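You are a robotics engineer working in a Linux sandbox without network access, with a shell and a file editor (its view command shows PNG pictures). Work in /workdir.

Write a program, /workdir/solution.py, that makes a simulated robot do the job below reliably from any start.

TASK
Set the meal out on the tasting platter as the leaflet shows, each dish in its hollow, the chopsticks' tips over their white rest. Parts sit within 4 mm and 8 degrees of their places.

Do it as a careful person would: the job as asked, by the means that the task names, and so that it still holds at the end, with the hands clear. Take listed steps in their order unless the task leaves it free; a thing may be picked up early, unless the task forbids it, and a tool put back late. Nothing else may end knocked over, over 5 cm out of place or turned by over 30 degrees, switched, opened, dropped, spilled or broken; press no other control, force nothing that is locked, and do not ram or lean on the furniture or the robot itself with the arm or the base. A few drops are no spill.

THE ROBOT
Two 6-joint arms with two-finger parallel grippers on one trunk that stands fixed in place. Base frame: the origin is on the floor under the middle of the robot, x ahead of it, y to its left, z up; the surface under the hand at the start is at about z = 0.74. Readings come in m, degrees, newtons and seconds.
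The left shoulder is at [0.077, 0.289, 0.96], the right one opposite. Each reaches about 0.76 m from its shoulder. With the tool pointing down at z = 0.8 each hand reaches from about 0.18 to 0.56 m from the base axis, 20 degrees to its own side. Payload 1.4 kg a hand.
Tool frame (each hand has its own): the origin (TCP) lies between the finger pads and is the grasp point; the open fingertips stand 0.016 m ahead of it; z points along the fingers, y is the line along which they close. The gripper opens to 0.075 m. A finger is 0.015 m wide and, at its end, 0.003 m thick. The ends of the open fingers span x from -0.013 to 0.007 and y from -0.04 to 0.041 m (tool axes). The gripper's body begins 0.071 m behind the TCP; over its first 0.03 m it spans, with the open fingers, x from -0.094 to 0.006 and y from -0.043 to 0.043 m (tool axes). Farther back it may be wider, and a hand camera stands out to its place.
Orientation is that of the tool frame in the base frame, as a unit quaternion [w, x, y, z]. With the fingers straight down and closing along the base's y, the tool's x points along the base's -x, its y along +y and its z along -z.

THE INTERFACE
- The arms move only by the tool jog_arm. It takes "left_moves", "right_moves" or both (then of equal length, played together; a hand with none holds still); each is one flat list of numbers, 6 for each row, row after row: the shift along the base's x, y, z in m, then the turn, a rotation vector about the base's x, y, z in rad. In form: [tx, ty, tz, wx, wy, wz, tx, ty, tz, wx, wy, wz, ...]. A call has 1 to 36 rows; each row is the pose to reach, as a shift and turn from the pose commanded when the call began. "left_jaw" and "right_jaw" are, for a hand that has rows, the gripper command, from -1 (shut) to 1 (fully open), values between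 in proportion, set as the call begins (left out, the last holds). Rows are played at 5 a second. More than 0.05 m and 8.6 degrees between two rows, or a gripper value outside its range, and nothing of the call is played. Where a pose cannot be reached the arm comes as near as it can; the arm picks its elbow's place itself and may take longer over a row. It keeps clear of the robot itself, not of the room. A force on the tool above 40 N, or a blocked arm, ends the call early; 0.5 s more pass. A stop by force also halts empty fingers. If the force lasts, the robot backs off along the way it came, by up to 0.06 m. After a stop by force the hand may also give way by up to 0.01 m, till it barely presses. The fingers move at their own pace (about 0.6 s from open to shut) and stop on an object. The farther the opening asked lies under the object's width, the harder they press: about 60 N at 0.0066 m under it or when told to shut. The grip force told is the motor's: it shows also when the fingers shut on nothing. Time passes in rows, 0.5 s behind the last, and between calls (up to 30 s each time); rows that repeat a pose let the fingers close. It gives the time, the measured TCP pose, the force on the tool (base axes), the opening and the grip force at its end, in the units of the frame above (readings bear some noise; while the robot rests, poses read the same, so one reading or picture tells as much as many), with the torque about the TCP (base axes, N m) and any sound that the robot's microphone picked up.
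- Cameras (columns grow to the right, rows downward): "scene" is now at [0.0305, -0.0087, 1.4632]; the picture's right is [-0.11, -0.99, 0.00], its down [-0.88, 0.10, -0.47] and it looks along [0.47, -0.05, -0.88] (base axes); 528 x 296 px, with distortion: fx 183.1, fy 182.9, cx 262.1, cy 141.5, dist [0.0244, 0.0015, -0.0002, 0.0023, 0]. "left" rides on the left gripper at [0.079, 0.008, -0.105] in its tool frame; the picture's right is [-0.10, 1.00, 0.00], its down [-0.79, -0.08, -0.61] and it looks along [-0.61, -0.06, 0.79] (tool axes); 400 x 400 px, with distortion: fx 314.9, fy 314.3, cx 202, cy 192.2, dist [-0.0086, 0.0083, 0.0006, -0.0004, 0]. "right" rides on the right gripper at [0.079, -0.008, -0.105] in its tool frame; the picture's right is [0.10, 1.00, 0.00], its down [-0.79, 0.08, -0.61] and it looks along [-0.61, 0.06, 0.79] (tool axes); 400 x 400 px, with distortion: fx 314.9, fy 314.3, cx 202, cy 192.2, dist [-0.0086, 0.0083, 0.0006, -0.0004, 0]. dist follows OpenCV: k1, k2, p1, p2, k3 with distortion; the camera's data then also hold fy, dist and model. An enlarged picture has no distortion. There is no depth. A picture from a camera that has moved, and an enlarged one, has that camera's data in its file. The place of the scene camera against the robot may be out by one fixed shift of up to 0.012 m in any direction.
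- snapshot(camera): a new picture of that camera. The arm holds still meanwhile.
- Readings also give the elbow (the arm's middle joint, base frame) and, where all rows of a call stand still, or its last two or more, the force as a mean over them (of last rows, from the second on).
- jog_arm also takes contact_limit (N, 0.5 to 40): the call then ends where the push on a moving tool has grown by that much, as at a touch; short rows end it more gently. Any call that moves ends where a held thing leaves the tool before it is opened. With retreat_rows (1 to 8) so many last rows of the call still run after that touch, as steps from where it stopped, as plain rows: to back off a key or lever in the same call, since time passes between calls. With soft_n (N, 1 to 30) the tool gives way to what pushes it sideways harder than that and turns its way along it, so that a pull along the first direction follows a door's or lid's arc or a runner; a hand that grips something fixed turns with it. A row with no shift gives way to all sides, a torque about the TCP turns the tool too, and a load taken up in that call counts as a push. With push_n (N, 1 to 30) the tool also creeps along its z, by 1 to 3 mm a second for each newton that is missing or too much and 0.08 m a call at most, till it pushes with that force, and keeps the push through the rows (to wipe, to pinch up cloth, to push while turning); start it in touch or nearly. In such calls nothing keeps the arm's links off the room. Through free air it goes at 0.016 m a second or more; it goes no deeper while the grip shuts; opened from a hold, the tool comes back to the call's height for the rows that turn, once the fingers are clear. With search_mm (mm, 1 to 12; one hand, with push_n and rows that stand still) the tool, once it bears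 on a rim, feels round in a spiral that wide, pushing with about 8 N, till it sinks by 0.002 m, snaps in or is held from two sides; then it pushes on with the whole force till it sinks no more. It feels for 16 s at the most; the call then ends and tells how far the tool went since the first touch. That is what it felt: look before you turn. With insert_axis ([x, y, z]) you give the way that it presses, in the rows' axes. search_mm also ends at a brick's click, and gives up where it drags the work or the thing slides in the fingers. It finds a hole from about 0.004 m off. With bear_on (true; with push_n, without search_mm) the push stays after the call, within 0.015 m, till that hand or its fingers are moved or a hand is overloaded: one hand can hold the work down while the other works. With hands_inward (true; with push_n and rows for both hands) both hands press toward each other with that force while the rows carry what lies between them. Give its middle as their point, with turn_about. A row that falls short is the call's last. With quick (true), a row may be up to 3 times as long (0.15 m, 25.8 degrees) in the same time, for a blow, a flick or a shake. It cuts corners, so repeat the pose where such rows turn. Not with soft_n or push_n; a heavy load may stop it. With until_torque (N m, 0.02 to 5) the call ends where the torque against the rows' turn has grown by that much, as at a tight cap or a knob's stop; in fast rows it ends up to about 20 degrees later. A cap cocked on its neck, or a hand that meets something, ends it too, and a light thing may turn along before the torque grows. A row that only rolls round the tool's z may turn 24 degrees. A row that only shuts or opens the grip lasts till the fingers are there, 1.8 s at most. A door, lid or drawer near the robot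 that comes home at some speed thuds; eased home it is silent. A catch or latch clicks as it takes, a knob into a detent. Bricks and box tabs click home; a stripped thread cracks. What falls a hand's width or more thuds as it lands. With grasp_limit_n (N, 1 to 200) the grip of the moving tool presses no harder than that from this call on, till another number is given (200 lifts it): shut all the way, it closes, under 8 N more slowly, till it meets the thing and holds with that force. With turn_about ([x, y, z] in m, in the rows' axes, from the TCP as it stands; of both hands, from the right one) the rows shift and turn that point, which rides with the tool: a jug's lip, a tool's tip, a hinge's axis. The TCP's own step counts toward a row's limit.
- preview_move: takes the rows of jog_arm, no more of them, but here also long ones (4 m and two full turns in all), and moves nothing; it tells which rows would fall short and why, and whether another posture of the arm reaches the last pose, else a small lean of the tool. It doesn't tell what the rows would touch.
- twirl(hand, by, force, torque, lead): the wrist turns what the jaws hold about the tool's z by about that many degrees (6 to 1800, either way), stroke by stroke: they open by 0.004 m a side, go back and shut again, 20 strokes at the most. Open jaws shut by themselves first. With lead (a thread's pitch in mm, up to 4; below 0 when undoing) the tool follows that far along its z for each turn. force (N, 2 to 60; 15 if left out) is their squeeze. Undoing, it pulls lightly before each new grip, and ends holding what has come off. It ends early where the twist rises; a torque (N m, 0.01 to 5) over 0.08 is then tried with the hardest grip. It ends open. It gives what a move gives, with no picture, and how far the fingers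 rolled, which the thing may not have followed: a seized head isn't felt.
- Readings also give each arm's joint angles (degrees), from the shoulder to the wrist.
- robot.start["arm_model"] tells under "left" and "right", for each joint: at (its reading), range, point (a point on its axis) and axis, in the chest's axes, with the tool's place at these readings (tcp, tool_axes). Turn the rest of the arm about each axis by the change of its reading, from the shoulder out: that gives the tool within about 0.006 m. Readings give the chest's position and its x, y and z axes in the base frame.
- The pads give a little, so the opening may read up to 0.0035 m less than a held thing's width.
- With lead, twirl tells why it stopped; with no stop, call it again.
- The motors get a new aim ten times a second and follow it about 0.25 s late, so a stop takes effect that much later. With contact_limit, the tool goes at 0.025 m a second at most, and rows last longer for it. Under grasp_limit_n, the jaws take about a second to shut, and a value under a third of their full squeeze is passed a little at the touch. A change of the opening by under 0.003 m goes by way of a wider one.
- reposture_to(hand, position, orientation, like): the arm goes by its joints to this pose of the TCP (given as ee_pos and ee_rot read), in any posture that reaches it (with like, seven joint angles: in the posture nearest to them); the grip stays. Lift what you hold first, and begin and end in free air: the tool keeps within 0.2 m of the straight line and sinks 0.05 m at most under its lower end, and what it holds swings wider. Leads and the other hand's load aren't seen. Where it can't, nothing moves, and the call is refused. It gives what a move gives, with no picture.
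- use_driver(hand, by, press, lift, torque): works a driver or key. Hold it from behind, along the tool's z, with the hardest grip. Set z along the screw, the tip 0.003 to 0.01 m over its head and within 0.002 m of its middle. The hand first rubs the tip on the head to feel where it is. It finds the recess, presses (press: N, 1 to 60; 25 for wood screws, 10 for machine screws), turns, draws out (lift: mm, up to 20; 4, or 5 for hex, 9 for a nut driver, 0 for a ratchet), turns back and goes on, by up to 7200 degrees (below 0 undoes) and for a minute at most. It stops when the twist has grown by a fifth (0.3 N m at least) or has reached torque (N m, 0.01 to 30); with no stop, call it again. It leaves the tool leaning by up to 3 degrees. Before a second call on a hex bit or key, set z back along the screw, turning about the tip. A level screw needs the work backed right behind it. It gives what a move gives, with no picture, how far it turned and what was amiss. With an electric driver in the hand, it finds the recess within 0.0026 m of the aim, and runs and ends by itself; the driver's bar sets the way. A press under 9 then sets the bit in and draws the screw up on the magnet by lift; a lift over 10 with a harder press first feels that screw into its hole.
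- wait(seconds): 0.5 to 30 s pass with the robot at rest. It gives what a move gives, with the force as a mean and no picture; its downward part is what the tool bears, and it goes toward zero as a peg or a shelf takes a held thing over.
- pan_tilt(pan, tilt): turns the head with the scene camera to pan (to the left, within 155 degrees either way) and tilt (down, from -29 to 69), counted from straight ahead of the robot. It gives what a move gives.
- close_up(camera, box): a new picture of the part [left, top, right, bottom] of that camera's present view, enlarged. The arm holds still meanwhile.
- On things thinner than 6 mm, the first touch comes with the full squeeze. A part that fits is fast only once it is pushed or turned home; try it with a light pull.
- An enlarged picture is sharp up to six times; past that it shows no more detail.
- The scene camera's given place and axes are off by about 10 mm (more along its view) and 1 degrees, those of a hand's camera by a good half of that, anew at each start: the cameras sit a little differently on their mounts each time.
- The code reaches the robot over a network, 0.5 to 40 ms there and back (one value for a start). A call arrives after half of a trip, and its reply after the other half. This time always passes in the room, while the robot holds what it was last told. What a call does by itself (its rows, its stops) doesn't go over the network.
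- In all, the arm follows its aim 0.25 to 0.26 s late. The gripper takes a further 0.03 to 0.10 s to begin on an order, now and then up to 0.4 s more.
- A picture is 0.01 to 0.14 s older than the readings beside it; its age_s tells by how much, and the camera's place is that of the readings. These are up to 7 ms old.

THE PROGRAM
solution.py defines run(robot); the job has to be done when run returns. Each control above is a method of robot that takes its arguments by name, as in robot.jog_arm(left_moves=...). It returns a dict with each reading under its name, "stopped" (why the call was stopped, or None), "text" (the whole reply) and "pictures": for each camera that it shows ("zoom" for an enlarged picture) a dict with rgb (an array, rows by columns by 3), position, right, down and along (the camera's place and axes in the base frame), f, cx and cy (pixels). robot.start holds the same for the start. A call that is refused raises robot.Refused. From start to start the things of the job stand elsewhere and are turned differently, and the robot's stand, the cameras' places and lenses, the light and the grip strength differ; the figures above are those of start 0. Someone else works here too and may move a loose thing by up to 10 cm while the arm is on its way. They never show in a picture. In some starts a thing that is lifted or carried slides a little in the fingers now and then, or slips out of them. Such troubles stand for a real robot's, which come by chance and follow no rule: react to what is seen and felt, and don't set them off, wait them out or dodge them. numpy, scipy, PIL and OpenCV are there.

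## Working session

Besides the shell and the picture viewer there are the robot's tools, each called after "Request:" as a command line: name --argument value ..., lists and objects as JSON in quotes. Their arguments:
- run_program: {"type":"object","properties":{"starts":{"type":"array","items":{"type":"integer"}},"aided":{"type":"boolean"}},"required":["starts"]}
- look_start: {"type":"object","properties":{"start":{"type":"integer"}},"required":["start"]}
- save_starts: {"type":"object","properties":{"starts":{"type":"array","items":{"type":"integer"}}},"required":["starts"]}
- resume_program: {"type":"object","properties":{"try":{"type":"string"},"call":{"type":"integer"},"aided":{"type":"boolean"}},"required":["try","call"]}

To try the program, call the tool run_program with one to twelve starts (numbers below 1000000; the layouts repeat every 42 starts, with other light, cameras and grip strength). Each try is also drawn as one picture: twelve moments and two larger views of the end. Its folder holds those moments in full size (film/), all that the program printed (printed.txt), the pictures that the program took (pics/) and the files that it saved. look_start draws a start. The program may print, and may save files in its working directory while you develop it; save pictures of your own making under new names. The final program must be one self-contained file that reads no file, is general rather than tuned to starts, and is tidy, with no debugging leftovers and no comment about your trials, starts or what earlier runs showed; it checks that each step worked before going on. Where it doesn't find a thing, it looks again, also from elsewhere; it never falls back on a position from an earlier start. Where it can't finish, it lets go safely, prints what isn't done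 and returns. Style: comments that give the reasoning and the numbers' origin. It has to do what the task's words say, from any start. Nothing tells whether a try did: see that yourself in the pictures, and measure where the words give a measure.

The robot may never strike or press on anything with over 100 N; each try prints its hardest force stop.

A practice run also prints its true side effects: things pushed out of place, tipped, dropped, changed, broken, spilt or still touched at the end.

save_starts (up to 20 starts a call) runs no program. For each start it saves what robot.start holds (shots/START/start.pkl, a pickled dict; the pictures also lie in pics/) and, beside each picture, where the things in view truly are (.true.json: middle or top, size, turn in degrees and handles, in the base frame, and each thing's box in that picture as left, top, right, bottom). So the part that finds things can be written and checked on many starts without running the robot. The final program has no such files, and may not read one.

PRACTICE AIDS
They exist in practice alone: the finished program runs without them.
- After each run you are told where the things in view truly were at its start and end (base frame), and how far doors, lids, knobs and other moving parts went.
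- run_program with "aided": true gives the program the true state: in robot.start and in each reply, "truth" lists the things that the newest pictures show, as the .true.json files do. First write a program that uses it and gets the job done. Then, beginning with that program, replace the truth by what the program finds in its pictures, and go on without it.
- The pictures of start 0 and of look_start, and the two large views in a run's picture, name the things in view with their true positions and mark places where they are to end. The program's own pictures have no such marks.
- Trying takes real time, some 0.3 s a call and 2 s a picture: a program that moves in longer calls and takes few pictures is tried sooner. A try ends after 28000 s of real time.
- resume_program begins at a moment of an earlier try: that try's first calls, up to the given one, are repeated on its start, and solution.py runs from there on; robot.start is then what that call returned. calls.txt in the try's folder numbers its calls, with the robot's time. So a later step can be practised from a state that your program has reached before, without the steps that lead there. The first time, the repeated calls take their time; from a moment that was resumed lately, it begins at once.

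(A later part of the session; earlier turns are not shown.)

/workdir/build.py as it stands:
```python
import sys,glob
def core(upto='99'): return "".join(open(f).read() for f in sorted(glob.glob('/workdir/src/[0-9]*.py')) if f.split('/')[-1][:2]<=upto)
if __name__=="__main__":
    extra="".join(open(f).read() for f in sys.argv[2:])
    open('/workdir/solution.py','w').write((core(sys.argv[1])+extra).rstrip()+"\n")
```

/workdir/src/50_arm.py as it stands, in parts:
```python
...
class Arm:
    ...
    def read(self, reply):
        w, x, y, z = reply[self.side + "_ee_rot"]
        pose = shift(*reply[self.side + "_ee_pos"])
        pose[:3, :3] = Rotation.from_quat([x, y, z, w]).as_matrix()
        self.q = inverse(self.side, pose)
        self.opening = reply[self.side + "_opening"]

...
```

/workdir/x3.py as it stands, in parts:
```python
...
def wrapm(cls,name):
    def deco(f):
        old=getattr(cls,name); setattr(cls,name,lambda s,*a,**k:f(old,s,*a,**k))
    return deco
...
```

```bash
cd /workdir; cat src/80_sight*
```

```text
# ---------------------------------------------------------------- finding things

TRAYS = {"left": (0.115, 0.08), "right": (0.115, 0.095)}          # half sides
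LEAFLET = np.array([(x, y, z) for x, z in ((-0.006, 0), (0.15, 0.27), (0.2, 0)) for y in (-0.215, 0.215)])
PLATE_POINTS = np.array([*product(np.linspace(0, PLATE[3], 11), np.linspace(-1, 1, 43) * PLATE[4], (0.86, PLATE[5]))])
TRAY_FLOOR = 0.004
RIM_HALF, RIM_TOP = 0.006, 0.013          # a rim is 4 mm wide and 11 high; the rest is for the errors of eye and arm
HOLDER, HOLDER_SEAT, HOLDER_TOP = (0.065, 0.026), 0.018, 0.022
TOLERANCE = np.array([0.3, 0.04, 0.04])   # of a colour: about twice its spread over things and lights
# Large and plain things first, so that no part of them is taken for a smaller one. The sushi kinds
# have one shape, so they vie for each piece.
SEARCH_ORDER = ([LASAGNE], [COOKIE], [ROLL], list(SUSHI.values()), [POT], [STICK], [REST])
WHITE = 0.8                               # all that is this much brighter than the table counts as white
# Where a kind's colour is read, if not at its top: the sauce, a chopstick on its holder, and the middle
# of what is white all over.
COLOUR_LEVELS = {POT: 0.024, STICK: 0.021, ROLL: 0.024, REST: 0.017}
LIKE = 0.14                               # the least merit of its colours
SEEN = 0.55                               # the least share of a thing's edges that must be found


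def is_grey(colour):
    return (np.abs(colour[..., 1]) < 0.04) & (np.abs(colour[..., 2]) < 0.035)


def likeness(picture, points, colour):
    """From 0 to 1, how like that colour the panorama is at these points."""
    seen = sample(picture.smooth, picture.project(points))
    return np.exp(-0.5 * (((seen - colour) / (TOLERANCE + 0.2 * np.abs(colour))) ** 2).sum(-1))


def resting(aside, up, tilt, yaw):
    return spread(aside, aside, up, tilt, tilt, yaw)


def fit_thing(kind, picture, pose, covariance):
    """The best fit from the expected pose and from searches round it. Stripes and the hollows' rims
    make false fits, so each way in which the thing may lie far off is searched apart."""
    lever = np.repeat([1, max(kind.halves) * (not kind.round)], 3)
    values, vectors = np.linalg.eigh(covariance * np.outer(lever, lever))
    steps = [covariance @ (lever * vector) / np.sqrt(value)
             for value, vector in zip(values, vectors.T) if value > (2.5 * MM) ** 2]
    starts = [pose, search(kind.shape, picture, pose, covariance)] + [
        search(kind.shape, picture, pose @ twist(way * step), covariance / 3) for step in steps for way in (-1.5, 1.5)]

    def merit(fit):
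        drift = untwist(inv(pose) @ fit.pose)
        return fit.share * min(len(fit.hits) / 20, 1) - 0.005 * drift @ np.linalg.solve(covariance, drift)

    return max((Fit(kind.shape, [picture], pose, covariance, start, (4, 3, 3)) for start in starts), key=merit)


class Sight:
    """Keeps the world up to date with what the cameras show."""

    def __init__(self, eyes, world):
        self.eyes, self.world, self.cal = eyes, world, eyes.cal
        self.let_downs = []               # kinds and spots at which the hand did not find them
        self.astray = False               # a hand's camera looked at the platter's place and missed it

    # ------------------------------------------------ the scene camera

    def survey(self):
        """Find everything anew. Both hands have to be parked."""
        close_up = self.watch_platter()
        self.read_table(self.eyes.panorama(), close_up)

    def watch_platter(self):
        riders = [apply(inv(self.cal.platter()), thing.hull) for thing in self.world.things]
        self.cal.loosen_platter(2 * MM)
        for anew in (not riders, True):
            picture = self.eyes.find_platter() if anew else self.eyes.platter_close_up(self.cal.platter())
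            if self.eyes.fit_platter(picture, [apply(self.cal.platter(), hull) for hull in riders], hunt=True).good:
                return picture
        self.eyes.aim_head()
        raise Trouble("the platter is not to be seen")

    def read_table(self, panorama, close_up):
        panorama.hide(PLATE_POINTS)
        self.lift_shade(panorama)
        self.map_room(panorama)
        self.map_table(panorama)
        before, self.world.things = self.world.things, []
        self.find_things(panorama, close_up)
        # What only a hand's camera can see still stands in the way; it is measured anew before it is taken.
        for thing in before:
            if not thing.touched and not self.on_platter(thing.pose):
                self.world.add(thing)

    def find_things(self, picture, close_up):
        """Add to the world what it lacks and this picture shows."""
        picture.hide(apply(self.leaflet, LEAFLET))
        for kinds in SEARCH_ORDER:
            options = []
            for kind in filter(self.world.missing, kinds):
                for colour, pose in self.candidates(kind, picture):
                    share, pose = self.refine(kind, pose, close_up if self.on_platter(pose) else picture)
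                    thing = Thing(kind, pose)
                    # Each time that a thing could not be got at a spot makes it less likely to be there.
                    share -= 0.12 * sum(other is kind and np.linalg.norm(spot - thing.middle) < 0.01
                                        for other, spot in self.let_downs)
                    options += [(colour * share ** 2, thing)] * bool(share > SEEN)
            for _, thing in sorted(options, key=lambda option: -option[0]):
                self.world.add(thing)

    def on_platter(self, pose):
        return covers(self.cal.platter(), PLATTER_HALF, pose[:3, 3])

    def lift_shade(self, picture):
        """Count the brightness from the grey table's, with the robot's shadow on it evened out."""
        light, grey = picture.colour[..., 0], is_grey(picture.colour) & (picture.hidden == 0)
        table = picture.outline(PLAN[covers(self.cal.platter(), (0.5, 0.2), PLAN)][::7]) > 0
        usual = np.median(light[grey & table] if (grey & table).sum() > 500 else light)
        weight = np.float32(grey & (light < usual + 0.25))
        # The shadow's edge runs along the picture's rows.
        total, count = (cv2.blur(cv2.blur(values, (71, 7)), (71, 7)) for values in (weight * (light - usual), weight))
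        shade = np.minimum(total / (count + 0.01), 0)
        picture.balance(self.eyes.gains[picture.name] * np.exp(-1.1 * shade)[..., None])
        picture.smooth = np.minimum(cv2.GaussianBlur(picture.colour, (0, 0), 1.0) - np.float32([usual, 0, 0]), WHITE)

    def map_room(self, picture):
        """The leaflet, the wall, and the part of the table that things may be on."""
        plan = sample(picture.smooth, picture.project(PLAN))
        self.site = self.cal.platter()[:3, 3]
        x, y, _ = np.moveaxis(PLAN - self.site, -1, 0)
        # The leaflet's foot is a line, 0.42 m long, with white paper behind it and the table before.
        paper = np.clip((plan[..., 0] - 0.3) / 0.4, 0, 1) * (x > -0.05) * (np.abs(y) < 0.35)
        self.leaflet = best_match(paper, np.arange(-24, 25, 2) * DEG, lambda x, y: (np.abs(x) < 0.02) * np.where(
            (x > 0) & (np.abs(y) < 0.21), 1, -1.0 * (np.abs(y) < 0.24)))
        # The table is 1.3 m wide, with the platter within 0.07 m of its middle and 0.27 m or more from
        # its front edge. The wall is 0.1 m from its left edge; the forearm reaches 0.05 m beyond the wrist.
        ended = (is_grey(plan)[np.abs(x[:, 0]) < 0.2].mean(0) < 0.6) & (y[0] > 0.58) | (y[0] > 0.7)
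        edge = PLAN[0, ended, 1].min(initial=PLAN[0, -1, 1])
        self.area = (np.abs(PLAN[..., 1] - edge + 0.65) < 0.64) & (x > -0.28) & (PLAN[..., 0] < 0.83)
        self.room = [block(self.leaflet @ shift(0.1), 0.1, 0.21, TABLE + 0.08),
                     block(self.leaflet @ shift(0.115), 0.085, 0.21, TABLE + 0.3),
                     block(shift(0.5, edge + 0.15), 1.0, 0.1, 2.0)]

    def map_table(self, picture):
        """The trays to both sides of the platter, the chopsticks' holder before it, and the bare spots."""
        pixels = picture.project(PLAN + (0, 0, 0.007))
        plan = sample(picture.smooth, pixels)
        open_view = self.area & (sample(picture.hidden, pixels, cv2.INTER_NEAREST) == 0)
        x, y, _ = np.moveaxis(PLAN - self.site, -1, 0)
        warm = np.clip((plan[..., 1] - 0.045) / 0.08, 0, 1) * open_view
        warm *= ~covers(self.cal.platter(), PLATTER_HALF + 0.012, PLAN)
        self.trays, rims = [], []
        for side, (half_x, half_y) in TRAYS.items():
            halves = np.array([half_x, half_y])
            tray = best_match(warm * (y * SIDE[side] > 0), np.arange(-32, 33, 2) * DEG, patch(*halves, against=0.5))
            self.trays.append((tray, halves))
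            for sign in (-1, 1):
                rims += [block(tray @ shift(x=sign * half_x), RIM_HALF, half_y, TABLE + RIM_TOP),
                         block(tray @ shift(y=sign * half_y), half_x, RIM_HALF, TABLE + RIM_TOP)]
            warm = warm * ~covers(tray, halves + 0.012, PLAN)
        warm *= np.abs(y) < 0.35
        self.holder = best_match(warm, np.arange(0, 180, 3) * DEG, patch(*HOLDER, against=0.7), 0.1)
        self.world.fixtures = self.room + rims + [block(self.holder, *HOLDER, TABLE + 0.004)] + [
            block(self.holder @ shift(end), 0.011, 0.028, TABLE + HOLDER_TOP) for end in (-0.055, 0.055)]
        bare = is_grey(plan) & (np.abs(plan[..., 0]) < 0.45) & open_view
        spots = (cv2.distanceTransform(np.uint8(bare), cv2.DIST_L2, 5) * CELL > 0.04) & (np.abs(y) < 0.45) & (x < 0.12)
        self.world.free_spots = PLAN[::8, ::8][spots[::8, ::8]]

    def ground(self, points):
        """The points brought down onto what lies under them: table, tray or platter."""
        z = TABLE + np.max([TRAY_FLOOR * covers(tray, halves, points) for tray, halves in self.trays]
                           + [PLATTER_TOP * covers(self.cal.platter(), PLATTER_HALF, points)], 0)
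        return np.concatenate([points[..., :2], z[..., None]], -1)

    def candidates(self, kind, picture):
        """The poses at which a kind's colours fit best, outside the things found so far, with their merits."""
        ground, halves = self.ground(PLAN), kind.halves
        top = ground + (0, 0, COLOUR_LEVELS.get(kind, kind.height - 2 * MM))
        taken = picture.hidden.copy()
        for thing in self.world.things:
            taken |= picture.outline(apply(thing.pose, thing.kind.shape.corners))
        pixels = picture.project(top)
        free = picture.inside(pixels) & (sample(taken, pixels, cv2.INTER_NEAREST) == 0)
        period = 1 if kind.round else 360 / max(len(kind.turns), 2)
        yaws = np.arange(0, period, 3 if kind is STICK else 7.5) * DEG
        halves = np.array((0.075, 0.003) if kind is STICK else np.subtract(halves, 2 * MM))
        template = patch(*halves, band=0.008, against=0.0 if "side" in kind.colours else 0.5 if kind is REST else 0.3)
        merits = match(likeness(picture, top, kind.colours["top"]) * free, yaws, template, 1.42 * halves.max() + 0.015)
        merits *= self.area
        if "middle" in kind.colours:
            merits *= cv2.blur(likeness(picture, top, kind.colours["middle"]), (3, 3))
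        if "side" in kind.colours:
            toward = unit((picture.eye - ground) * (1, 1, 0)) * kind.shape.corners[0, 0]
            merits *= np.mean([likeness(picture, (ground + top) / 2 + toward @ T[:3, :3], kind.colours["side"])
                               for T in turn("z", np.array([-40, 0, 40]) * DEG)], 0)
        options = []
        # A thing's own hollow is a likelier spot than any other.
        for place in (self.cal.platter() @ place for there, place in PLACES if there is kind is not STICK):
            merit = 1.6 * merits[:, covers(place, (0.005, 0.005), PLAN)].max(initial=0)
            options += [(merit, place)] * bool(merit > LIKE)
        for _ in range(self.world.missing(kind) + 2):
            k, i, j = np.unravel_index(merits.argmax(), merits.shape)
            merit, pose = merits[k, i, j], upright(*ground[i, j], yaws[k])
            if merit < LIKE:
                break
            options.append((merit, self.as_stick(picture, raised(pose, 0.021)) if kind is STICK else pose))
            merits[:, covers(pose, halves[[0, -1]] + 0.01, PLAN)] = 0
        return options

    def as_stick(self, picture, red):
        """A chopstick's pose from the top of its red part: which way its tip lies, and on what."""
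        lines = np.stack(np.broadcast_arrays(np.arange(-0.095, -0.05, 0.003), np.arange(-8, 9)[:, None] * MM, 0), -1)

        def tip_seen(way):
            """A thin streak of bare wood, unlike what lies to both sides of it."""
            like = likeness(picture, apply(way, lines), STICK_TIP).mean(1)
            return (like[4:-4] - np.maximum(like[:-8], like[8:])).max()

        pose = max((way @ shift(-0.03) for way in (red, red @ turn("z", np.pi))), key=tip_seen)
        return self.settled(STICK, raised(pose, -STICK.height), picture)

    def settled(self, kind, pose, picture):
        """The pose slid along the line of sight till the thing rests on what is there."""
        pixel = picture.project(apply(pose, np.array([(0, 0, 0.7 * kind.height)])))

        def at(z):
            return upright(*picture.on_plane(pixel, z + 0.7 * kind.height)[0, :2], z, yaw_of(pose))

        # Where it would lie in a hollow, on the rests or on the holder, with the half sides of each.
        seats = [(self.cal.platter() @ place, (0.04, 0.016) if kind is STICK else (0.005, 0.005))
                 for there, place in PLACES if there is kind]
        seats += [(raised(self.holder, HOLDER_SEAT), (0.05, 0.025))] * (kind is STICK)
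        for seat, halves in seats:
            if covers(seat, halves, at(seat[2, 3])[:3, 3]):
                return at(seat[2, 3])
        levels = TABLE + np.array([PLATTER_TOP, TRAY_FLOOR, 0])
        return next(at(z) for z in levels if self.ground(at(z)[:3, 3])[2] > z - MM)

    def refine(self, kind, pose, picture):
        """A candidate's share of edges and its exact pose."""
        doubt = resting(4 * MM, 0.5 * MM, 0.7 * DEG, (2 if kind is STICK else 6) * DEG)
        fit = fit_thing(kind, picture, pose, doubt)
        fit = Fit(kind.shape, [picture], self.settled(kind, fit.pose, picture), doubt, reaches=(3, 3))
        return fit.share * min(len(fit.hits) / 20, 1), fit.pose

    # ------------------------------------------------ the hand cameras

    def look(self, arm):
        """A picture from the hand. Where it shows the platter, that sets the hand's pose right."""
        picture = self.eyes.take(arm.side)
        picture.hide(PLATE_POINTS)
        hulls = [thing.hull for thing in self.world.things]
        fit = self.eyes.fit_platter(picture, hulls)
        if not fit.good and len(fit.hits) > 60:
            self.cal.loosen_platter(3 * MM)
            fit = self.eyes.fit_platter(picture, hulls, hunt=True)
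        self.astray = len(fit.hits) > 60 and fit.share < 0.35
        return picture

    def look_round(self, arm):
        picture = self.look(arm)
        self.lift_shade(picture)
        self.find_things(picture, picture)

    def locate(self, thing, arm, sigma):
        """Measure a thing that stands before the hand."""
        picture = self.look(arm)
        distance = np.linalg.norm(thing.middle - picture.eye)
        for other in self.world.things:
            if other is not thing and (other.kind is STICK or np.linalg.norm(other.middle - picture.eye) < distance):
                picture.hide(other.hull, 1)
        turning = (1 if thing.kind is STICK else 3) * DEG
        fit = fit_thing(thing.kind, picture, thing.pose, resting(sigma, 1.5 * MM, 1.5 * DEG, turning))
        if fit.share < SEEN or fit.hits.sum() < 12:
            self.let_downs.append((thing.kind, thing.middle))
            raise Trouble(f"the {thing.kind.name} is not where it was")
        thing.pose = fit.pose

    def in_hand(self, thing, arm, hold):
        """The hold that a thing is in, and whether it has slid from the given one. Between the pads it can
        slide, and swing about the closing line. A slide along the camera's view hardly shows, so without
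        one across it, it takes a far better fit to believe in it."""
        thing.pose = arm.pose @ inv(hold)
        picture = self.look(arm)
        thing.pose = arm.pose @ inv(hold)
        pads = hold @ shift(*PAD_MIDDLE) @ turn("y", -37 * DEG)
        to_thing = (untwist(pads @ twist(1e-6 * np.eye(6)) @ inv(pads)) / 1e-6).T
        doubts = (spread(1.2 * MM, 0.8 * MM, 0.7 * MM, 0.7 * DEG, 1 * DEG, 1 * DEG),
                  spread(5 * MM, 0.8 * MM, 5 * MM, 0.7 * DEG, 5 * DEG, (1 if thing.kind is STICK else 3) * DEG))
        firm, slid = (fit_thing(thing.kind, picture, thing.pose, to_thing @ doubt @ to_thing.T) for doubt in doubts)
        aside = np.linalg.norm((firm.pose - thing.pose) @ thing.kind.middle) > 2.5 * MM
        fit = slid if slid.share > firm.share + (0.03 if aside else 0.18) else firm
        if fit.share > 0.45:
            thing.pose = fit.pose
        return inv(thing.pose) @ arm.pose, fit is slid
```

```bash
cd /workdir; ls runs/031_start41/pics | grep -v json | tr '\n' ' ' | cut -c1-6000; cat x3.py; cat xrec.py; cat tile.py
```

```text
000_left.png 000_right.png 000_scene.png 005_scene.png 006_scene.png 007_zoom.png 008_scene.png 009_zoom.png 010_zoom.png 011_zoom.png 012_zoom.png 013_zoom.png 014_zoom.png 017_left.png 019_left.png 022_left.png 024_left.png 027_left.png 029_left.png 032_left.png 035_zoom.png 036_scene.png 037_zoom.png 038_zoom.png 039_zoom.png 040_zoom.png 041_zoom.png 042_zoom.png 045_right.png 047_right.png 050_right.png 052_right.png 055_right.png 057_right.png 060_right.png 063_zoom.png 064_scene.png 065_zoom.png 066_zoom.png 067_zoom.png 068_zoom.png 069_zoom.png 070_zoom.png 074_right.png 076_right.png 082_right.png 088_right.png 095_zoom.png 096_scene.png 097_zoom.png 098_zoom.png 099_zoom.png 100_zoom.png 101_zoom.png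 102_zoom.png 106_right.png 109_right.png 115_right.png 120_right.png 127_zoom.png 128_scene.png 129_zoom.png 130_zoom.png 131_zoom.png 132_zoom.png 133_zoom.png 134_zoom.png 138_right.png 140_right.png 146_right.png 149_right.png 152_right.png 159_zoom.png 160_scene.png 161_zoom.png 162_zoom.png 163_zoom.png 164_zoom.png 165_zoom.png 166_zoom.png 170_right.png 173_zoom.png 174_scene.png 175_zoom.png 176_zoom.png 177_zoom.png 178_zoom.png 179_zoom.png 180_zoom.png 184_right.png 188_zoom.png 189_scene.png 190_zoom.png 191_zoom.png 192_zoom.png 193_zoom.png 194_zoom.png 195_zoom.png 199_right.png 202_right.png 207_zoom.png 208_scene.png 209_zoom.png 210_zoom.png 211_zoom.png 212_zoom.png 213_zoom.png 214_zoom.png 218_right.png 222_zoom.png 223_scene.png 224_zoom.png 225_zoom.png 226_zoom.png 227_zoom.png 228_zoom.png 229_zoom.png 233_right.png 236_zoom.png 237_scene.png 238_zoom.png 239_zoom.png 240_zoom.png 241_zoom.png 242_zoom.png 243_zoom.png 245_left.png 249_left.png 252_zoom.png 253_scene.png 254_zoom.png 255_zoom.png 256_zoom.png 257_zoom.png 258_zoom.png 259_zoom.png 261_left.png 265_right.png 268_left.png 272_right.png 275_left.png 278_right.png 282_left.png 285_left.png 287_left.png 290_zoom.png 291_scene.png 292_zoom.png 293_zoom.png 294_zoom.png 295_zoom.png 296_zoom.png 297_zoom.png 299_left.png 303_right.png 306_left.png 309_right.png 313_left.png 316_right.png 319_left.png 322_right.png 325_left.png 329_right.png 332_left.png 335_right.png 337_zoom.png 338_scene.png 339_zoom.png 340_zoom.png 341_zoom.png 342_zoom.png 343_zoom.png 344_zoom.png 346_left.png 349_left.png 351_left.png 356_left.png 361_left.png 364_left.png 370_zoom.png 371_scene.png 372_zoom.png 373_zoom.png 374_zoom.png 375_zoom.png 376_zoom.png 377_zoom.png 380_left.png 382_left.png 387_left.png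 390_left.png 393_left.png 400_zoom.png 401_scene.png 402_zoom.png 403_zoom.png 404_zoom.png 405_zoom.png 406_zoom.png 407_zoom.png 410_left.png 412_left.png 417_left.png 421_left.png 428_zoom.png 429_scene.png 430_zoom.png 431_zoom.png 432_zoom.png 433_zoom.png 434_zoom.png 435_zoom.png 438_left.png 440_left.png 445_left.png 449_left.png 456_zoom.png 457_scene.png 458_zoom.png 459_zoom.png 460_zoom.png 461_zoom.png 462_zoom.png 463_zoom.png 466_left.png 468_left.png 473_left.png 477_left.png 483_zoom.png 484_scene.png 485_zoom.png 486_zoom.png 487_zoom.png 488_zoom.png 489_zoom.png 490_zoom.png 494_left.png 496_left.png 501_left.png 505_left.png 508_left.png 515_zoom.png 516_scene.png 517_zoom.png 518_zoom.png 519_zoom.png 520_zoom.png 521_zoom.png 522_zoom.png 525_right.png 527_right.png 531_zoom.png 532_scene.png 533_zoom.png 534_zoom.png 535_zoom.png 536_zoom.png 537_zoom.png 538_zoom.png 541_right.png 543_right.png 547_zoom.png 548_scene.png 549_zoom.png 550_zoom.png 551_zoom.png 552_zoom.png 553_zoom.png 554_zoom.png 557_right.png 559_right.png 567_zoom.png 568_scene.png 569_zoom.png 570_zoom.png 571_zoom.png 572_zoom.png 573_zoom.png 574_zoom.png 577_right.png 579_right.png 587_zoom.png 588_scene.png 589_zoom.png 590_zoom.png 591_zoom.png 592_zoom.png 593_zoom.png 594_zoom.png 597_right.png 599_right.png 603_zoom.png 604_scene.png 605_zoom.png 606_zoom.png 607_zoom.png 608_zoom.png 609_zoom.png 610_zoom.png 613_right.png 615_right.png 619_zoom.png 620_scene.png 621_zoom.png 622_zoom.png 623_zoom.png 624_zoom.png 625_zoom.png 626_zoom.png 629_right.png 631_right.png 635_zoom.png 636_scene.png 637_zoom.png 638_zoom.png 639_zoom.png 640_zoom.png 641_zoom.png 642_zoom.png 645_right.png 647_right.png 651_zoom.png 652_scene.png 653_zoom.png 654_zoom.png 655_zoom.png 656_zoom.png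 657_zoom.png 658_zoom.png 
NAMES={'nori':SUSHI['nori'],'cucumber':SUSHI['cucumber'],'sesame':SUSHI['sesame'],'lasagne':LASAGNE,'peanut':POT,'mint':ROLL,'small':COOKIE,'red':STICK}
def kind_of(t): return REST if t['name']=='chopstick rest' else NAMES.get(t['name'].split()[0]) if 'tray' not in t['name'] else None
LOG=open('log.txt','w'); DATA=[]; G={}
def fm(x): return '['+' '.join('%.1f'%v for v in x)+']' if isinstance(x,np.ndarray) else '%.2f'%x if isinstance(x,float) else x
_print=print
def note(*a): _print(len(G['r'].log),*map(fm,a),file=LOG,flush=True)
def print(*a):
    note('!!',*a)
    if 'Looking' not in a[0]: _print(*a)
def truth(n=1): return list({(t['name'],tuple(t['centre'])):t for c in G['r'].log[-n:] for t in c[2].get('truth',[])}.values())
def keep(tag,pic,thing=None,arm=None,guess=None,tr=None,**k):
    j=G['j']; data=dict(rgb=np.uint8(np.clip(np.round(pic.raw),0,255)),f=pic.focal[0],fy=pic.focal[1],cx=pic.centre[0],cy=pic.centre[1],dist=pic.distortion)
    DATA.append(dict(tag=tag,call=len(G['r'].log),data=data,pose=pic.pose,name=pic.name,gains=j.eyes.gains[pic.name],kind=thing and thing.kind.name,guess=guess,tool=arm and arm.pose,opening=arm and arm.opening,truth=tr or truth(),platter=j.cal.platter(),things=[(t.kind.name,t.pose) for t in j.world.things],**k))
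def rel(p,T):
    """a true point, moved by the error of the platter's estimate"""
    pl=[t for t in T if t['name']=='tasting platter']
    if pl: G['pl']=np.array(pl[0]['centre'][:2])
    return p+np.r_[G['j'].cal.platter()[:2,3]-G['pl'],0] if 'pl' in G else p
def err(thing,T):
    c=[t for t in T if kind_of(t) is thing.kind]
    if not c: return np.zeros(0),0
    t=min(c,key=lambda t:np.linalg.norm(t['centre']-thing.middle)); return (thing.middle-rel(np.array(t['centre']),T))*1e3,t['tilt']
def wrapm(cls,name):
    def deco(f):
        old=getattr(cls,name); setattr(cls,name,lambda s,*a,**k:f(old,s,*a,**k))
    return deco
@wrapm(Arm,'read')
def _(old,s,reply): old(s,reply); s.reply=reply
_ft=fit_thing
def fit_thing(*a): f=_ft(*a); G['fits'].append(f); return f
G['fits']=[]
@wrapm(Sight,'look')
def _(old,s,arm):
    G['pic']=p=old(s,arm); G['fits']=[]
    if s.astray: note('astray')
    return p
@wrapm(Sight,'read_table')
def _(old,s,pano,close):
    T=truth(8); old(s,pano,close); keep('pano',pano,tr=T); keep('close',close,tr=T); j=G['j']; out=[]
    for t in s.world.things:
        e,tilt=err(t,T)
        if np.linalg.norm(e)>(2.2 if s.on_platter(t.pose) else 7) or tilt>3 and t.kind is not STICK: out+=[t.kind.name[:6],e,tilt]
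    if not s.world.complete(): out+=['MISSING']+[k.name for ks in SEARCH_ORDER for k in ks if s.world.missing(k)]
    if out and all(a.calibrated for a in j.arms.values()): note('survey',*out)
    if 'last' in G:
        part=G.pop('last'); goal=(j.cal.platter()@part.place@part.kind.middle)[:3]; c=[t for t in s.world.things if t.kind is part.kind]; tt=[t for t in T if kind_of(t) is part.kind]
        if c:
            t=min(c,key=lambda t:np.linalg.norm(t.middle-goal)); o=j.offset(t,part.place)
            if tt: x=min(tt,key=lambda x:np.linalg.norm(x['centre']-goal)); note('  =>','seen',(t.middle-goal)*1e3,'%.0fd'%(o[1]/DEG),'true',(rel(np.array(x['centre']),T)-goal)*1e3,'tilt',x['tilt'])
            else: note('  =>','seen',(t.middle-goal)*1e3,'%.0fd'%(o[1]/DEG))
@wrapm(Sight,'look_round')
def _(old,s,arm):
    n=len(s.world.things); old(s,arm); keep('round',G['pic'],None,arm); note('round',*[x for t in s.world.things[n:] for x in (t.kind.name,err(t,truth())[0])])
@wrapm(Sight,'locate')
def _(old,s,thing,arm,sigma):
    g=thing.pose
    try: old(s,thing,arm,sigma)
    finally: keep('locate',G['pic'],thing,arm,g,sigma=sigma); note(' loc',G['fits'][-1].share,err(thing,truth())[0])
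@wrapm(Sight,'in_hand')
def _(old,s,thing,arm,hold):
    h,sl=old(s,thing,arm,hold); keep('held',G['pic'],thing,arm,arm.pose@inv(hold)); e,tilt=err(thing,truth())
    note(' held',*[f.share for f in G['fits']],'d',((inv(h)-inv(hold))@thing.kind.middle)[:3]*1e3,'e',e,tilt,'SLID'*sl); return h,sl
@wrapm(Planner,'choose')
def _(old,s,thing,goal):
    r=old(s,thing,goal); note('---',thing.kind.name,thing.pose[:2,3]*100,float(r[0]),r[1],'' if r[2] is None else 'tilt %.0f'%(180-tilt_of(thing.pose@r[2])/DEG)); return r
@wrapm(Job,'put')
def _(old,s,arm,thing,place):
    if not any(place is p for _,p in PLACES): note(' RELAY/BACK',(s.cal.platter()@place)[:3,3]*100)
    G['place']=place; old(s,arm,thing,place)
@wrapm(Job,'let_go')
def _(old,s,arm,thing):
    note(' down',((arm.pose@inv(s.hold)-s.cal.platter()@G['place'])@thing.kind.middle)[:3]*1e3,'F',float(arm.reply[arm.side+'_force'][2]),'tilt %.0f'%(180-tilt_of(arm.pose)/DEG)); old(s,arm,thing)
@wrapm(Job,'move')
def _(old,s,thing,part):
    old(s,thing,part); G['last']=part
@wrapm(Job,'back_off')
def _(old,s,arm,thing,origin):
    note(' back_off open',float(arm.opening*1e3),arm.pose[:3,3]*100); old(s,arm,thing,origin)
def run(robot):
    import traceback
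    G['r']=robot=Rec(robot); G['j']=job=Job(robot)
    try: job.run()
    except Exception: note(traceback.format_exc()); _print(traceback.format_exc()[-300:])
    finally:
        for i,c in enumerate(robot.log):
            for line in c[2]['text'].split('\n'):
                if any(w in line for w in('leant','stopped','sound','slid','heard')): _print('CALL',i+1,line[:160],file=LOG)
        LOG.flush(); pickle.dump(DATA,open('data.pkl','wb'))
import pickle
np.set_printoptions(precision=2,suppress=True,linewidth=200)
class Rec:
    """records every call"""
    def __init__(s,r): s.r=r; s.start=r.start; s.Refused=r.Refused; s.log=[]
    def __getattr__(s,n):
        def f(**k):
            o=getattr(s.r,n)(**k); s.log.append((n,k,o)); return o
        return f
import sys, cv2, numpy as np
def tile(files, out, cols=2, scale=1.0):
    ims=[cv2.imread(f) if isinstance(f,str) else (np.ascontiguousarray(f[...,::-1]) if f.ndim==3 else f) for f in files]
    ims=[cv2.resize(i,None,fx=scale,fy=scale,interpolation=cv2.INTER_CUBIC if scale>1 else cv2.INTER_AREA) if scale!=1 else i for i in ims]
    h=max(i.shape[0] for i in ims); w=max(i.shape[1] for i in ims)
    rows=(len(ims)+cols-1)//cols
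    o=np.zeros((rows*h,cols*w,3),np.uint8)
    for k,i in enumerate(ims):
        if i.ndim==2: i=cv2.cvtColor(i,cv2.COLOR_GRAY2BGR)
        o[(k//cols)*h:(k//cols)*h+i.shape[0],(k%cols)*w:(k%cols)*w+i.shape[1]]=i
    cv2.imwrite(out,o)
if __name__=="__main__":
    tile(sys.argv[4:],sys.argv[1],int(sys.argv[2]),float(sys.argv[3]))
```

```bash
cd /workdir; P=runs/031_start41/pics; python3 tile.py my/a.png 4 0.9 $P/170_right.png $P/184_right.png $P/199_right.png $P/202_right.png $P/218_right.png $P/233_right.png $P/525_right.png $P/527_right.png $P/541_right.png $P/543_right.png $P/557_right.png $P/559_right.png
```

```text
(no output)
```

View /workdir/my/a.png

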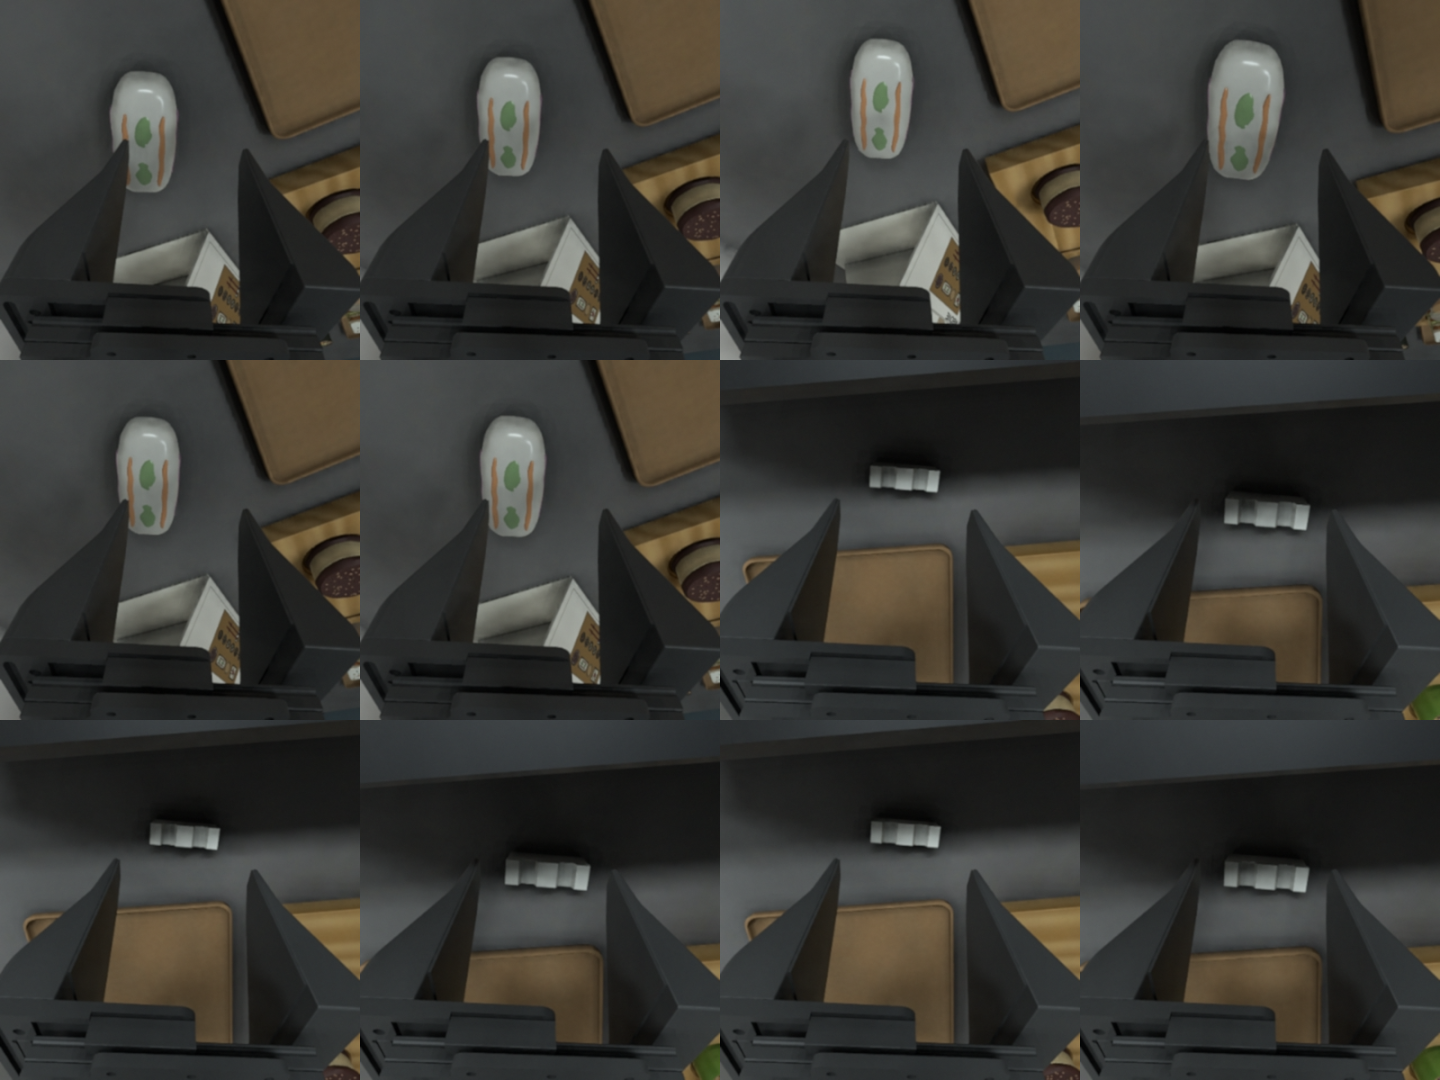

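```bash
cd /workdir; python3 - <<'E'
s=open('x3.py').read()
s=s.replace("('leant','stopped','sound','slid','heard')","('leant','stopped','sound','slid','heard','short','clear of')")
s=s.replace("LOG.flush(); pickle.dump(DATA,open('data.pkl','wb'))","LOG.flush(); pickle.dump(DATA,open('data.pkl','wb')); pickle.dump([(n,k,{a:b for a,b in o.items() if a not in('pictures','truth')}) for n,k,o in robot.log],open('calls.pkl','wb'))")
s=s.replace("things=[(t.kind.name,t.pose) for t in j.world.things],**k)","things=[(t.kind.name,t.pose) for t in j.world.things],fixtures=list(j.world.fixtures),calx=j.cal.x.copy(),spots=j.world.free_spots,**k)")
s=s.replace("@wrapm(Job,'put')","""@wrapm(Job,'take')
def _(old,s,arm,thing,hold):
    DATA.append(dict(tag='take',call=len(G['r'].log),kind=thing.kind.name,pose=thing.pose,hold=hold,side=arm.side)); old(s,arm,thing,hold)
@wrapm(Job,'put')""")
open('x3.py','w').write(s)
E
python3 build.py 90 xrec.py x3.py; cat show.sh; cat src/10_geo*
```

```text
# usage: show.sh RUN [grep]   one line per move
for d in runs/$1*; do echo "== $d"; sed -E 's/^[0-9]+ (---|!!)/\n&/; s/^[0-9]+ +(loc|held|down|=>)/\1/; s/ sushi//g; s/\b0\././g' $d/log.txt | cut -c1-170 | tr '\n' '|' | sed 's/||/\n/g; s/  */ /g' | grep -E "${2:-.}"; done
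from contextlib import suppress
from itertools import cycle, product

import cv2
import numpy as np
from scipy.spatial.transform import Rotation

MM = 1e-3
DEG = np.pi / 180
TABLE = 0.74                              # height of the table top
SIDE = {"left": 1.0, "right": -1.0}


class Trouble(Exception):
    """A step did not work out; the caller looks again and tries anew."""


# ---------------------------------------------------------------- poses
# A pose is a 4 x 4 matrix. Leading axes of an array hold many poses at once.

def shift(x=0.0, y=0.0, z=0.0):
    x, y, z = np.broadcast_arrays(x, y, z)
    T = np.tile(np.eye(4), x.shape + (1, 1))
    T[..., 0, 3], T[..., 1, 3], T[..., 2, 3] = x, y, z
    return T


def turn(axis, angle):
    i, j = {"x": (1, 2), "y": (2, 0), "z": (0, 1)}[axis]
    T = np.tile(np.eye(4), np.shape(angle) + (1, 1))
    T[..., i, i] = T[..., j, j] = np.cos(angle)
    T[..., j, i] = np.sin(angle)
    T[..., i, j] = -np.sin(angle)
    return T


def twist(v):
    """The pose with the shift v[:3] and the rotation vector v[3:]."""
    v = np.asarray(v, float)
    T = shift(v[..., 0], v[..., 1], v[..., 2])
    T[..., :3, :3] = Rotation.from_rotvec(v[..., 3:]).as_matrix()
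    return T


def untwist(T):
    return np.concatenate([T[..., :3, 3], Rotation.from_matrix(T[..., :3, :3]).as_rotvec()], -1)


def inv(T):
    return np.linalg.inv(T)


def apply(T, points):
    return points @ np.swapaxes(T[..., :3, :3], -1, -2) + T[..., None, :3, 3]


def unit(v):
    return v / (np.linalg.norm(v, axis=-1, keepdims=True) + 1e-12)


def wrap(angle, period=2 * np.pi):
    return (angle + period / 2) % period - period / 2


def yaw_of(T):
    return np.arctan2(T[..., 1, 0], T[..., 0, 0])


def tilt_of(T):
    return np.arccos(np.clip(T[..., 2, 2], -1, 1))


def upright(x, y, z, yaw=0.0):
    return shift(x, y, z) @ turn("z", yaw)


def raised(pose, height):
    return shift(z=height) @ pose


def pointing(yaw, pitch=0.0, lean=0.0):
    """Tool axes: fingers down, camera looking along yaw. Pitch tips the fingers ahead about the
    closing line, lean tips the closing line itself."""
    return turn("z", yaw) @ turn("x", lean) @ turn("y", np.pi - pitch)


def spread(*sigmas):
    return np.diag(np.square(sigmas))


# ---------------------------------------------------------------- the arms' geometry
# Link lengths as robot.start["arm_model"] gives them. The six angles are: swing about the
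# vertical, shoulder, elbow, wrist pitch, wrist yaw and roll.

UPPER_ARM, FOREARM, WRIST, HAND, TCP_OFFSET = 0.264, 0.2523, 0.074, 0.1665, 0.044
ELBOW_CRANK = 13.76 * DEG                 # the elbow's reading with the arm straight


def shoulder(side):
    return np.array([0.06, 0.3 * SIDE[side], 0.96])


def forward(side, q):
    q = np.moveaxis(q, -1, 0)
    return (shift(*shoulder(side)) @ turn("z", q[0]) @ shift(x=0.02)
            @ turn("y", q[1]) @ shift(z=UPPER_ARM)
            @ turn("y", q[2] - ELBOW_CRANK) @ shift(z=FOREARM)
            @ turn("y", q[3] + ELBOW_CRANK) @ shift(z=WRIST)
            @ turn("x", q[4]) @ turn("z", q[5]) @ shift(TCP_OFFSET, 0, HAND))


def inverse(side, T, least_bend=0.0):
    """Joint angles for a tool pose. Out of reach, the arm points that way with the elbow's least bend."""
    w = T[..., :3, 3] - HAND * T[..., :3, 2] - TCP_OFFSET * T[..., :3, 0] - shoulder(side)
    swing = np.arctan2(w[..., 1], w[..., 0])
    M = turn("z", -swing) @ T
    slope = np.arctan2(M[..., 0, 2], M[..., 2, 2]) % (2 * np.pi)
    M = turn("y", -slope) @ M
    wag = np.arctan2(-M[..., 1, 2], M[..., 2, 2])
    roll = yaw_of(turn("x", -wag) @ M)
    out = np.hypot(w[..., 0], w[..., 1]) - 0.02 - WRIST * np.sin(slope)
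    up = w[..., 2] - WRIST * np.cos(slope)
    bend = np.arccos(np.clip((out ** 2 + up ** 2 - UPPER_ARM ** 2 - FOREARM ** 2)
                             / (2 * UPPER_ARM * FOREARM), -1, np.cos(least_bend)))
    lift = np.arctan2(out, up) - np.arctan2(FOREARM * np.sin(bend), UPPER_ARM + FOREARM * np.cos(bend))
    elbow = bend + ELBOW_CRANK
    return np.stack([swing, lift, elbow, slope - lift - elbow, wag, roll], -1)


# The joints' ranges, less about a degree and a half for the command's lead. The elbow keeps 15
# degrees from straight: that costs 4 mm of reach, and nearer to straight the joints' friction alone
# would read as 40 N on the tool.
JOINT_LOW = np.array([-120, -60, 29, -86, -86, -116]) * DEG
JOINT_HIGH = np.array([120, 116, 165, 86, 86, 116]) * DEG


def joint_margin(q):
    return np.minimum(q - JOINT_LOW, JOINT_HIGH - q).min(-1)


def camera_mount(side):
    """The hand camera's axes (right, down, along) and place in the tool frame, as the task says."""
    s = SIDE[side]
    T = shift(0.079, 0.008 * s, -0.105)
    axes = [[-0.0975 * s, 0.9952, 0.0], [-0.7877, -0.0766 * s, -0.6113], [-0.6083, -0.0602 * s, 0.7914]]
    T[:3, :3] = Rotation.from_matrix(np.transpose(axes)).as_matrix()
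    return T


def arc(side, start, end, inward=0.0, n=30):
    """Tool poses on a way round the shoulder. Distance, bearing, height, yaw, lean and pitch all
    change evenly, so the way stays in reach and what the hand holds stays level."""
    ends = []
    for T in (start, end):
        x, y, z = T[:3, 3] - shoulder(side)
        bearing = np.arctan2(y, x)
        yaw, lean, pitch = Rotation.from_matrix((T @ turn("y", np.pi))[:3, :3]).as_euler("ZXY")
        ends.append((bearing, np.hypot(x, y), z, wrap(yaw - bearing), -pitch, lean))
    bearing, distance, z, yaw, pitch, lean = np.linspace(*ends, n).T
    distance -= inward * np.sin(np.linspace(0, np.pi, n))
    return shift(*shoulder(side)) @ turn("z", bearing) @ shift(distance, 0, z) @ pointing(yaw, pitch, lean)


def bearing_of(side, point):
    return np.arctan2(*(point[..., :2] - shoulder(side)[:2]).T[::-1])


def viewing(side, point, distance, axes):
    """The tool pose with these axes from which the hand camera looks at a point."""
    return shift(*point) @ axes @ shift(*-(camera_mount(side) @ (0, 0, distance, 1))[:3])
```

Request:
run_program --starts '[41]' --aided true

```text
start 41: the program ran to its end; ended at 1452 s after 732 calls; force stops 5, the hardest at 40 N; side effects: none; picture: runs/032_start41/film.png
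truly, at the start (base frame, m): tasting platter middle [0.415, 0.048, 0.76], turned -89.0 degrees; nori sushi piece middle [0.466, 0.306, 0.756], turned 122.0 degrees; cucumber sushi piece middle [0.22, 0.345, 0.752], turned -31.0 degrees; sesame sushi piece middle [0.687, 0.386, 0.752], turned -38.0 degrees; sesame sushi piece middle [0.462, 0.404, 0.756], turned 132.0 degrees; nori sushi piece middle [0.563, 0.371, 0.752], turned -157.0 degrees; cucumber sushi piece middle [0.226, 0.495, 0.752], turned -50.0 degrees; lasagne square middle [0.46, -0.306, 0.762], turned -36.0 degrees; peanut sauce pot middle [0.248, -0.396, 0.756], turned -61.0 degrees; mint summer roll middle [0.594, -0.238, 0.758], turned -123.0 degrees; small cookie sandwich middle [0.349, -0.305, 0.761], turned -29.0 degrees; chopstick rest middle [0.221, -0.218, 0.751], turned 171.0 degrees; red chopstick middle [0.227, 0.076, 0.761], turned -93.0 degrees; red chopstick middle [0.251, 0.075, 0.761], turned -93.0 degrees; sushi tray middle [0.4, 0.36, 0.745], turned -90.0 degrees; takeaway tray middle [0.4, -0.275, 0.745], turned -90.0 degrees
truly, at the end (base frame, m): tasting platter middle [0.415, 0.048, 0.76], turned -89.0 degrees; nori sushi piece middle [0.397, -0.034, 0.774], turned 151.0 degrees; cucumber sushi piece middle [0.394, -0.086, 0.771], turned -123.0 degrees; sesame sushi piece middle [0.392, 0.02, 0.771], turned -81.0 degrees; sesame sushi piece middle [0.394, 0.075, 0.771], turned 44.0 degrees; nori sushi piece middle [0.391, 0.183, 0.771], turned 98.0 degrees; cucumber sushi piece middle [0.391, 0.13, 0.771], turned 144.0 degrees; lasagne square middle [0.481, 0.176, 0.777], turned 90.0 degrees; peanut sauce pot middle [0.481, 0.099, 0.774], turned 79.0 degrees; mint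 summer roll middle [0.594, -0.238, 0.758], turned -123.0 degrees; small cookie sandwich middle [0.484, -0.083, 0.776], turned 3.0 degrees; chopstick rest middle [0.328, 0.086, 0.77], turned -89.0 degrees; red chopstick middle [0.34, 0.047, 0.78], turned -89.0 degrees; red chopstick middle [0.317, 0.047, 0.78], turned -89.0 degrees; sushi tray middle [0.4, 0.36, 0.745], turned -90.0 degrees; takeaway tray middle [0.4, -0.275, 0.745], turned -90.0 degrees
Not done: summer roll
```

```bash
cd /workdir; ls runs/032_start41; bash show.sh 032 'roll|rest|!!' | cut -c1-420; grep CALL runs/032_start41/log.txt | cut -c1-200 | head -30
```

```text
calls.pkl
calls.txt
data.pkl
film
film.png
log.txt
pics
printed.txt
solution.py
== runs/032_start41
146 --- summer roll [57.9 -23.5] .61 right tilt 10|loc .19 [1.1 .7 -.1]|149 back_off open 58.50 [57.7 -24.5 84.6]
150 !! Looking again: the right arm was stopped: stopped in row 9 (right hand): the force on the tool passed its limit at 40 N (the readings are from after the stop); the|159 survey chopst [25.1 -1.0 -.0] 0
159 --- summer roll [57.9 -23.5] .61 right tilt 10|loc .20 [1.1 .7 -.1]|162 back_off open 58.50 [57.4 -24.5 85.0]
163 !! Looking again: the right arm was stopped: stopped in row 9 (right hand): the force on the tool passed its limit at 40 N (the readings are from after the stop); the|172 survey chopst [25.1 -1.0 -.0] 0
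172 --- summer roll [57.9 -23.5] .61 right tilt 10|loc .41 [1.1 .7 -.1]|175 back_off open 58.50 [57.9 -24.4 87.0]
176 !! Looking again: the summer roll is not where it was|185 survey chopst [25.1 -1.0 -.0] 0
185 --- summer roll [58.0 -23.5] .61 right tilt 10|loc .69 [15.6 7.8 .2]|loc .36 [15.6 7.8 .2]|190 back_off open 58.50 [61.3 -22.9 82.1]
191 !! Looking again: the summer roll is not where it was|200 survey chopst [25.1 -1.0 -.0] 0
200 --- summer roll [58.0 -23.5] .61 right tilt 10|loc .51 [1.1 .7 -.1]|203 back_off open 58.50 [60.6 -24.2 86.7]
204 !! Looking again: the summer roll is not where it was|213 survey chopst [25.1 -1.0 -.0] 0 MISSING summer roll|216 round summer roll [-328.4 198.1 .0]
216 --- summer roll [25.0 -3.8] 5.91 left tilt 11|loc .36 [-328.4 198.1 .0]|219 back_off open 64.10 [23.9 -3.6 84.4]
220 !! Looking again: the summer roll is not where it was|229 survey chopst [25.1 -1.0 -.0] 0 MISSING summer roll|231 round|234 round|237 round|240 round|243 round|247 round|250 round|253 round summer roll [-59.8 140.0 22.0]
253 --- summer roll [51.8 -9.7] 8.83 right tilt 0|loc .11 [-59.8 140.0 22.0]|256 back_off open 74.70 [52.3 -10.7 86.4]
257 !! Looking again: the right arm was stopped: stopped in row 7 (right hand): the force on the tool passed its limit at 40 N (the readings are from after the stop); the
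258 !! Looking again: the right arm was stopped: stopped in row 7 (right hand): the force on the tool passed its limit at 40 N (the readings are from after the stop); the
259 !! Looking again: the right arm was stopped: stopped in row 6 (right hand): the force on the tool passed its limit at 40 N (the readings are from after the stop); the|269 survey chopst [25.0 -1.1 -.0] 0 MISSING summer roll|271 round summer roll [-329.2 211.4 -.0]
271 --- summer roll [24.9 -2.5] 6.68 left tilt 11|loc .38 [-329.2 211.4 -.0]|274 back_off open 64.10 [23.8 -3.9 84.2]
275 !! Looking again: the summer roll is not where it was|284 survey chopst [25.1 -1.0 -.0] 0 MISSING summer roll|286 round|289 round|292 round|295 round|298 round|301 round|304 round|307 round|310 round|313 round|316 round|319 round
319 --- nori [45.0 30.7] .18 left tilt 0|loc .91 [-.4 -1.3 .4]|loc .93 [.1 -1.1 -.3]|held .95 .98 d [.1 -.2 .2] e [.4 -1.2 -1.1] 1 |held .93 .95 d [.1 -.2 .2] e [.3 -1.2 -1.1] 2 |held .90 .95 d [.0 -.2 .2] e [.6 -.6 -.8] 1 |held .93 .91 d [.0 -.2 .2] e [.1 -.5 -.2] 1 |held .90 .93 d [.0 -.2 .2] e [.8 -.2 -.5] 1 |down [6.5 -2.5 3.2] F -.10 tilt 1|358 survey nori s [-1.2 -.6 -2.5] 9 chopst [25.1 -.9 -.0] 0 MISSING summ
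423 !! Looking again: the left arm was stopped: stopped in row 16 (left hand): the held thing left the tool; the commanded pose is now the measured one|432 survey nori s [-1.2 -.5 -2.5] 9 chopst [25.0 -.8 -.0] 0 summer [-216.5 497.9 -.0] 0
586 --- white rest [20.7 -21.7] 3.40 right tilt 15|loc .89 [1.2 -1.2 .8]|loc .86 [2.4 -.8 -.0]|held 1.00 .96 d [-.7 .0 -.4] e [1.8 -.4 .8] 0 |597 RELAY/BACK [31.4 13.3 76.2]|held .96 .92 d [-.7 .0 -.3] e [1.3 -1.6 2.7] 1 |held .96 .92 d [-.7 .0 -.3] e [.7 -1.9 .9] 1 |held .84 .92 d [-.8 .0 -.4] e [.6 -1.8 1.6] 0 |down [.0 -.6 1.6] F 1.80 tilt 16|624 survey nori s [-1.2 -.5 -2.5] 9 chopst [25.0 -1.0 -.0] 0 white [.4 -
624 --- white rest [31.4 13.4] .39 left tilt 0|loc .98 [.0 -1.7 -1.5]|loc .98 [-.2 -1.9 -1.0]|held .96 .96 d [-.1 .1 -.1] e [-.0 -.4 -.7] 0 |held .96 .96 d [.0 .4 .1] e [.5 -1.0 -1.6] 1 |held .96 .93 d [.0 -.1 .0] e [.3 -.9 -1.2] 2 |down [.6 -1.3 -.4] F 1.80 tilt 0|652 survey nori s [-1.3 -.5 -2.5] 9 chopst [24.9 -1.0 -.0] 0 summer [-216.2 497.7 -.0] 0|=> seen [.8 .2 -.0] 1d true [.2 -.2 .0] tilt 0
732 !! Not done: summer roll|CALL 150 stopped in row 9 (right hand): the force on the tool passed its limit at 40 N (the readings are from after the stop); the commanded pose is now the measured one|CALL 163 stopped in row 9 (right hand): the force on the tool passed its limit at 40 N (the readings are from after the stop); the commanded pose is now the measured one|CALL 241 right hand out of reach, approached as far
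CALL 150 stopped in row 9 (right hand): the force on the tool passed its limit at 40 N (the readings are from after the stop); the commanded pose is now the measured one
CALL 163 stopped in row 9 (right hand): the force on the tool passed its limit at 40 N (the readings are from after the stop); the commanded pose is now the measured one
CALL 241 right hand out of reach, approached as far as the arm can: row 1 (row 1: joint 6 at its end (1 is at the shoulder); short by 0.031 m and 6.0 degrees)
CALL 245 right hand out of reach, approached as far as the arm can: row 1 (row 1: joint 6 at its end (1 is at the shoulder); short by 0.01 m and 7.0 degrees)
CALL 257 right hand out of reach, approached as far as the arm can: row 6 (row 6: joint 4 at its end (1 is at the shoulder); short by 0.006 m and 0.0 degrees)
CALL 257 stopped in row 7 (right hand): the force on the tool passed its limit at 40 N (the readings are from after the stop); the commanded pose is now the measured one
CALL 258 stopped in row 7 (right hand): the force on the tool passed its limit at 40 N (the readings are from after the stop); the commanded pose is now the measured one
CALL 259 stopped in row 6 (right hand): the force on the tool passed its limit at 40 N (the readings are from after the stop); the commanded pose is now the measured one
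CALL 422 stopped in row 16 (left hand): the held thing left the tool; the commanded pose is now the measured one
```

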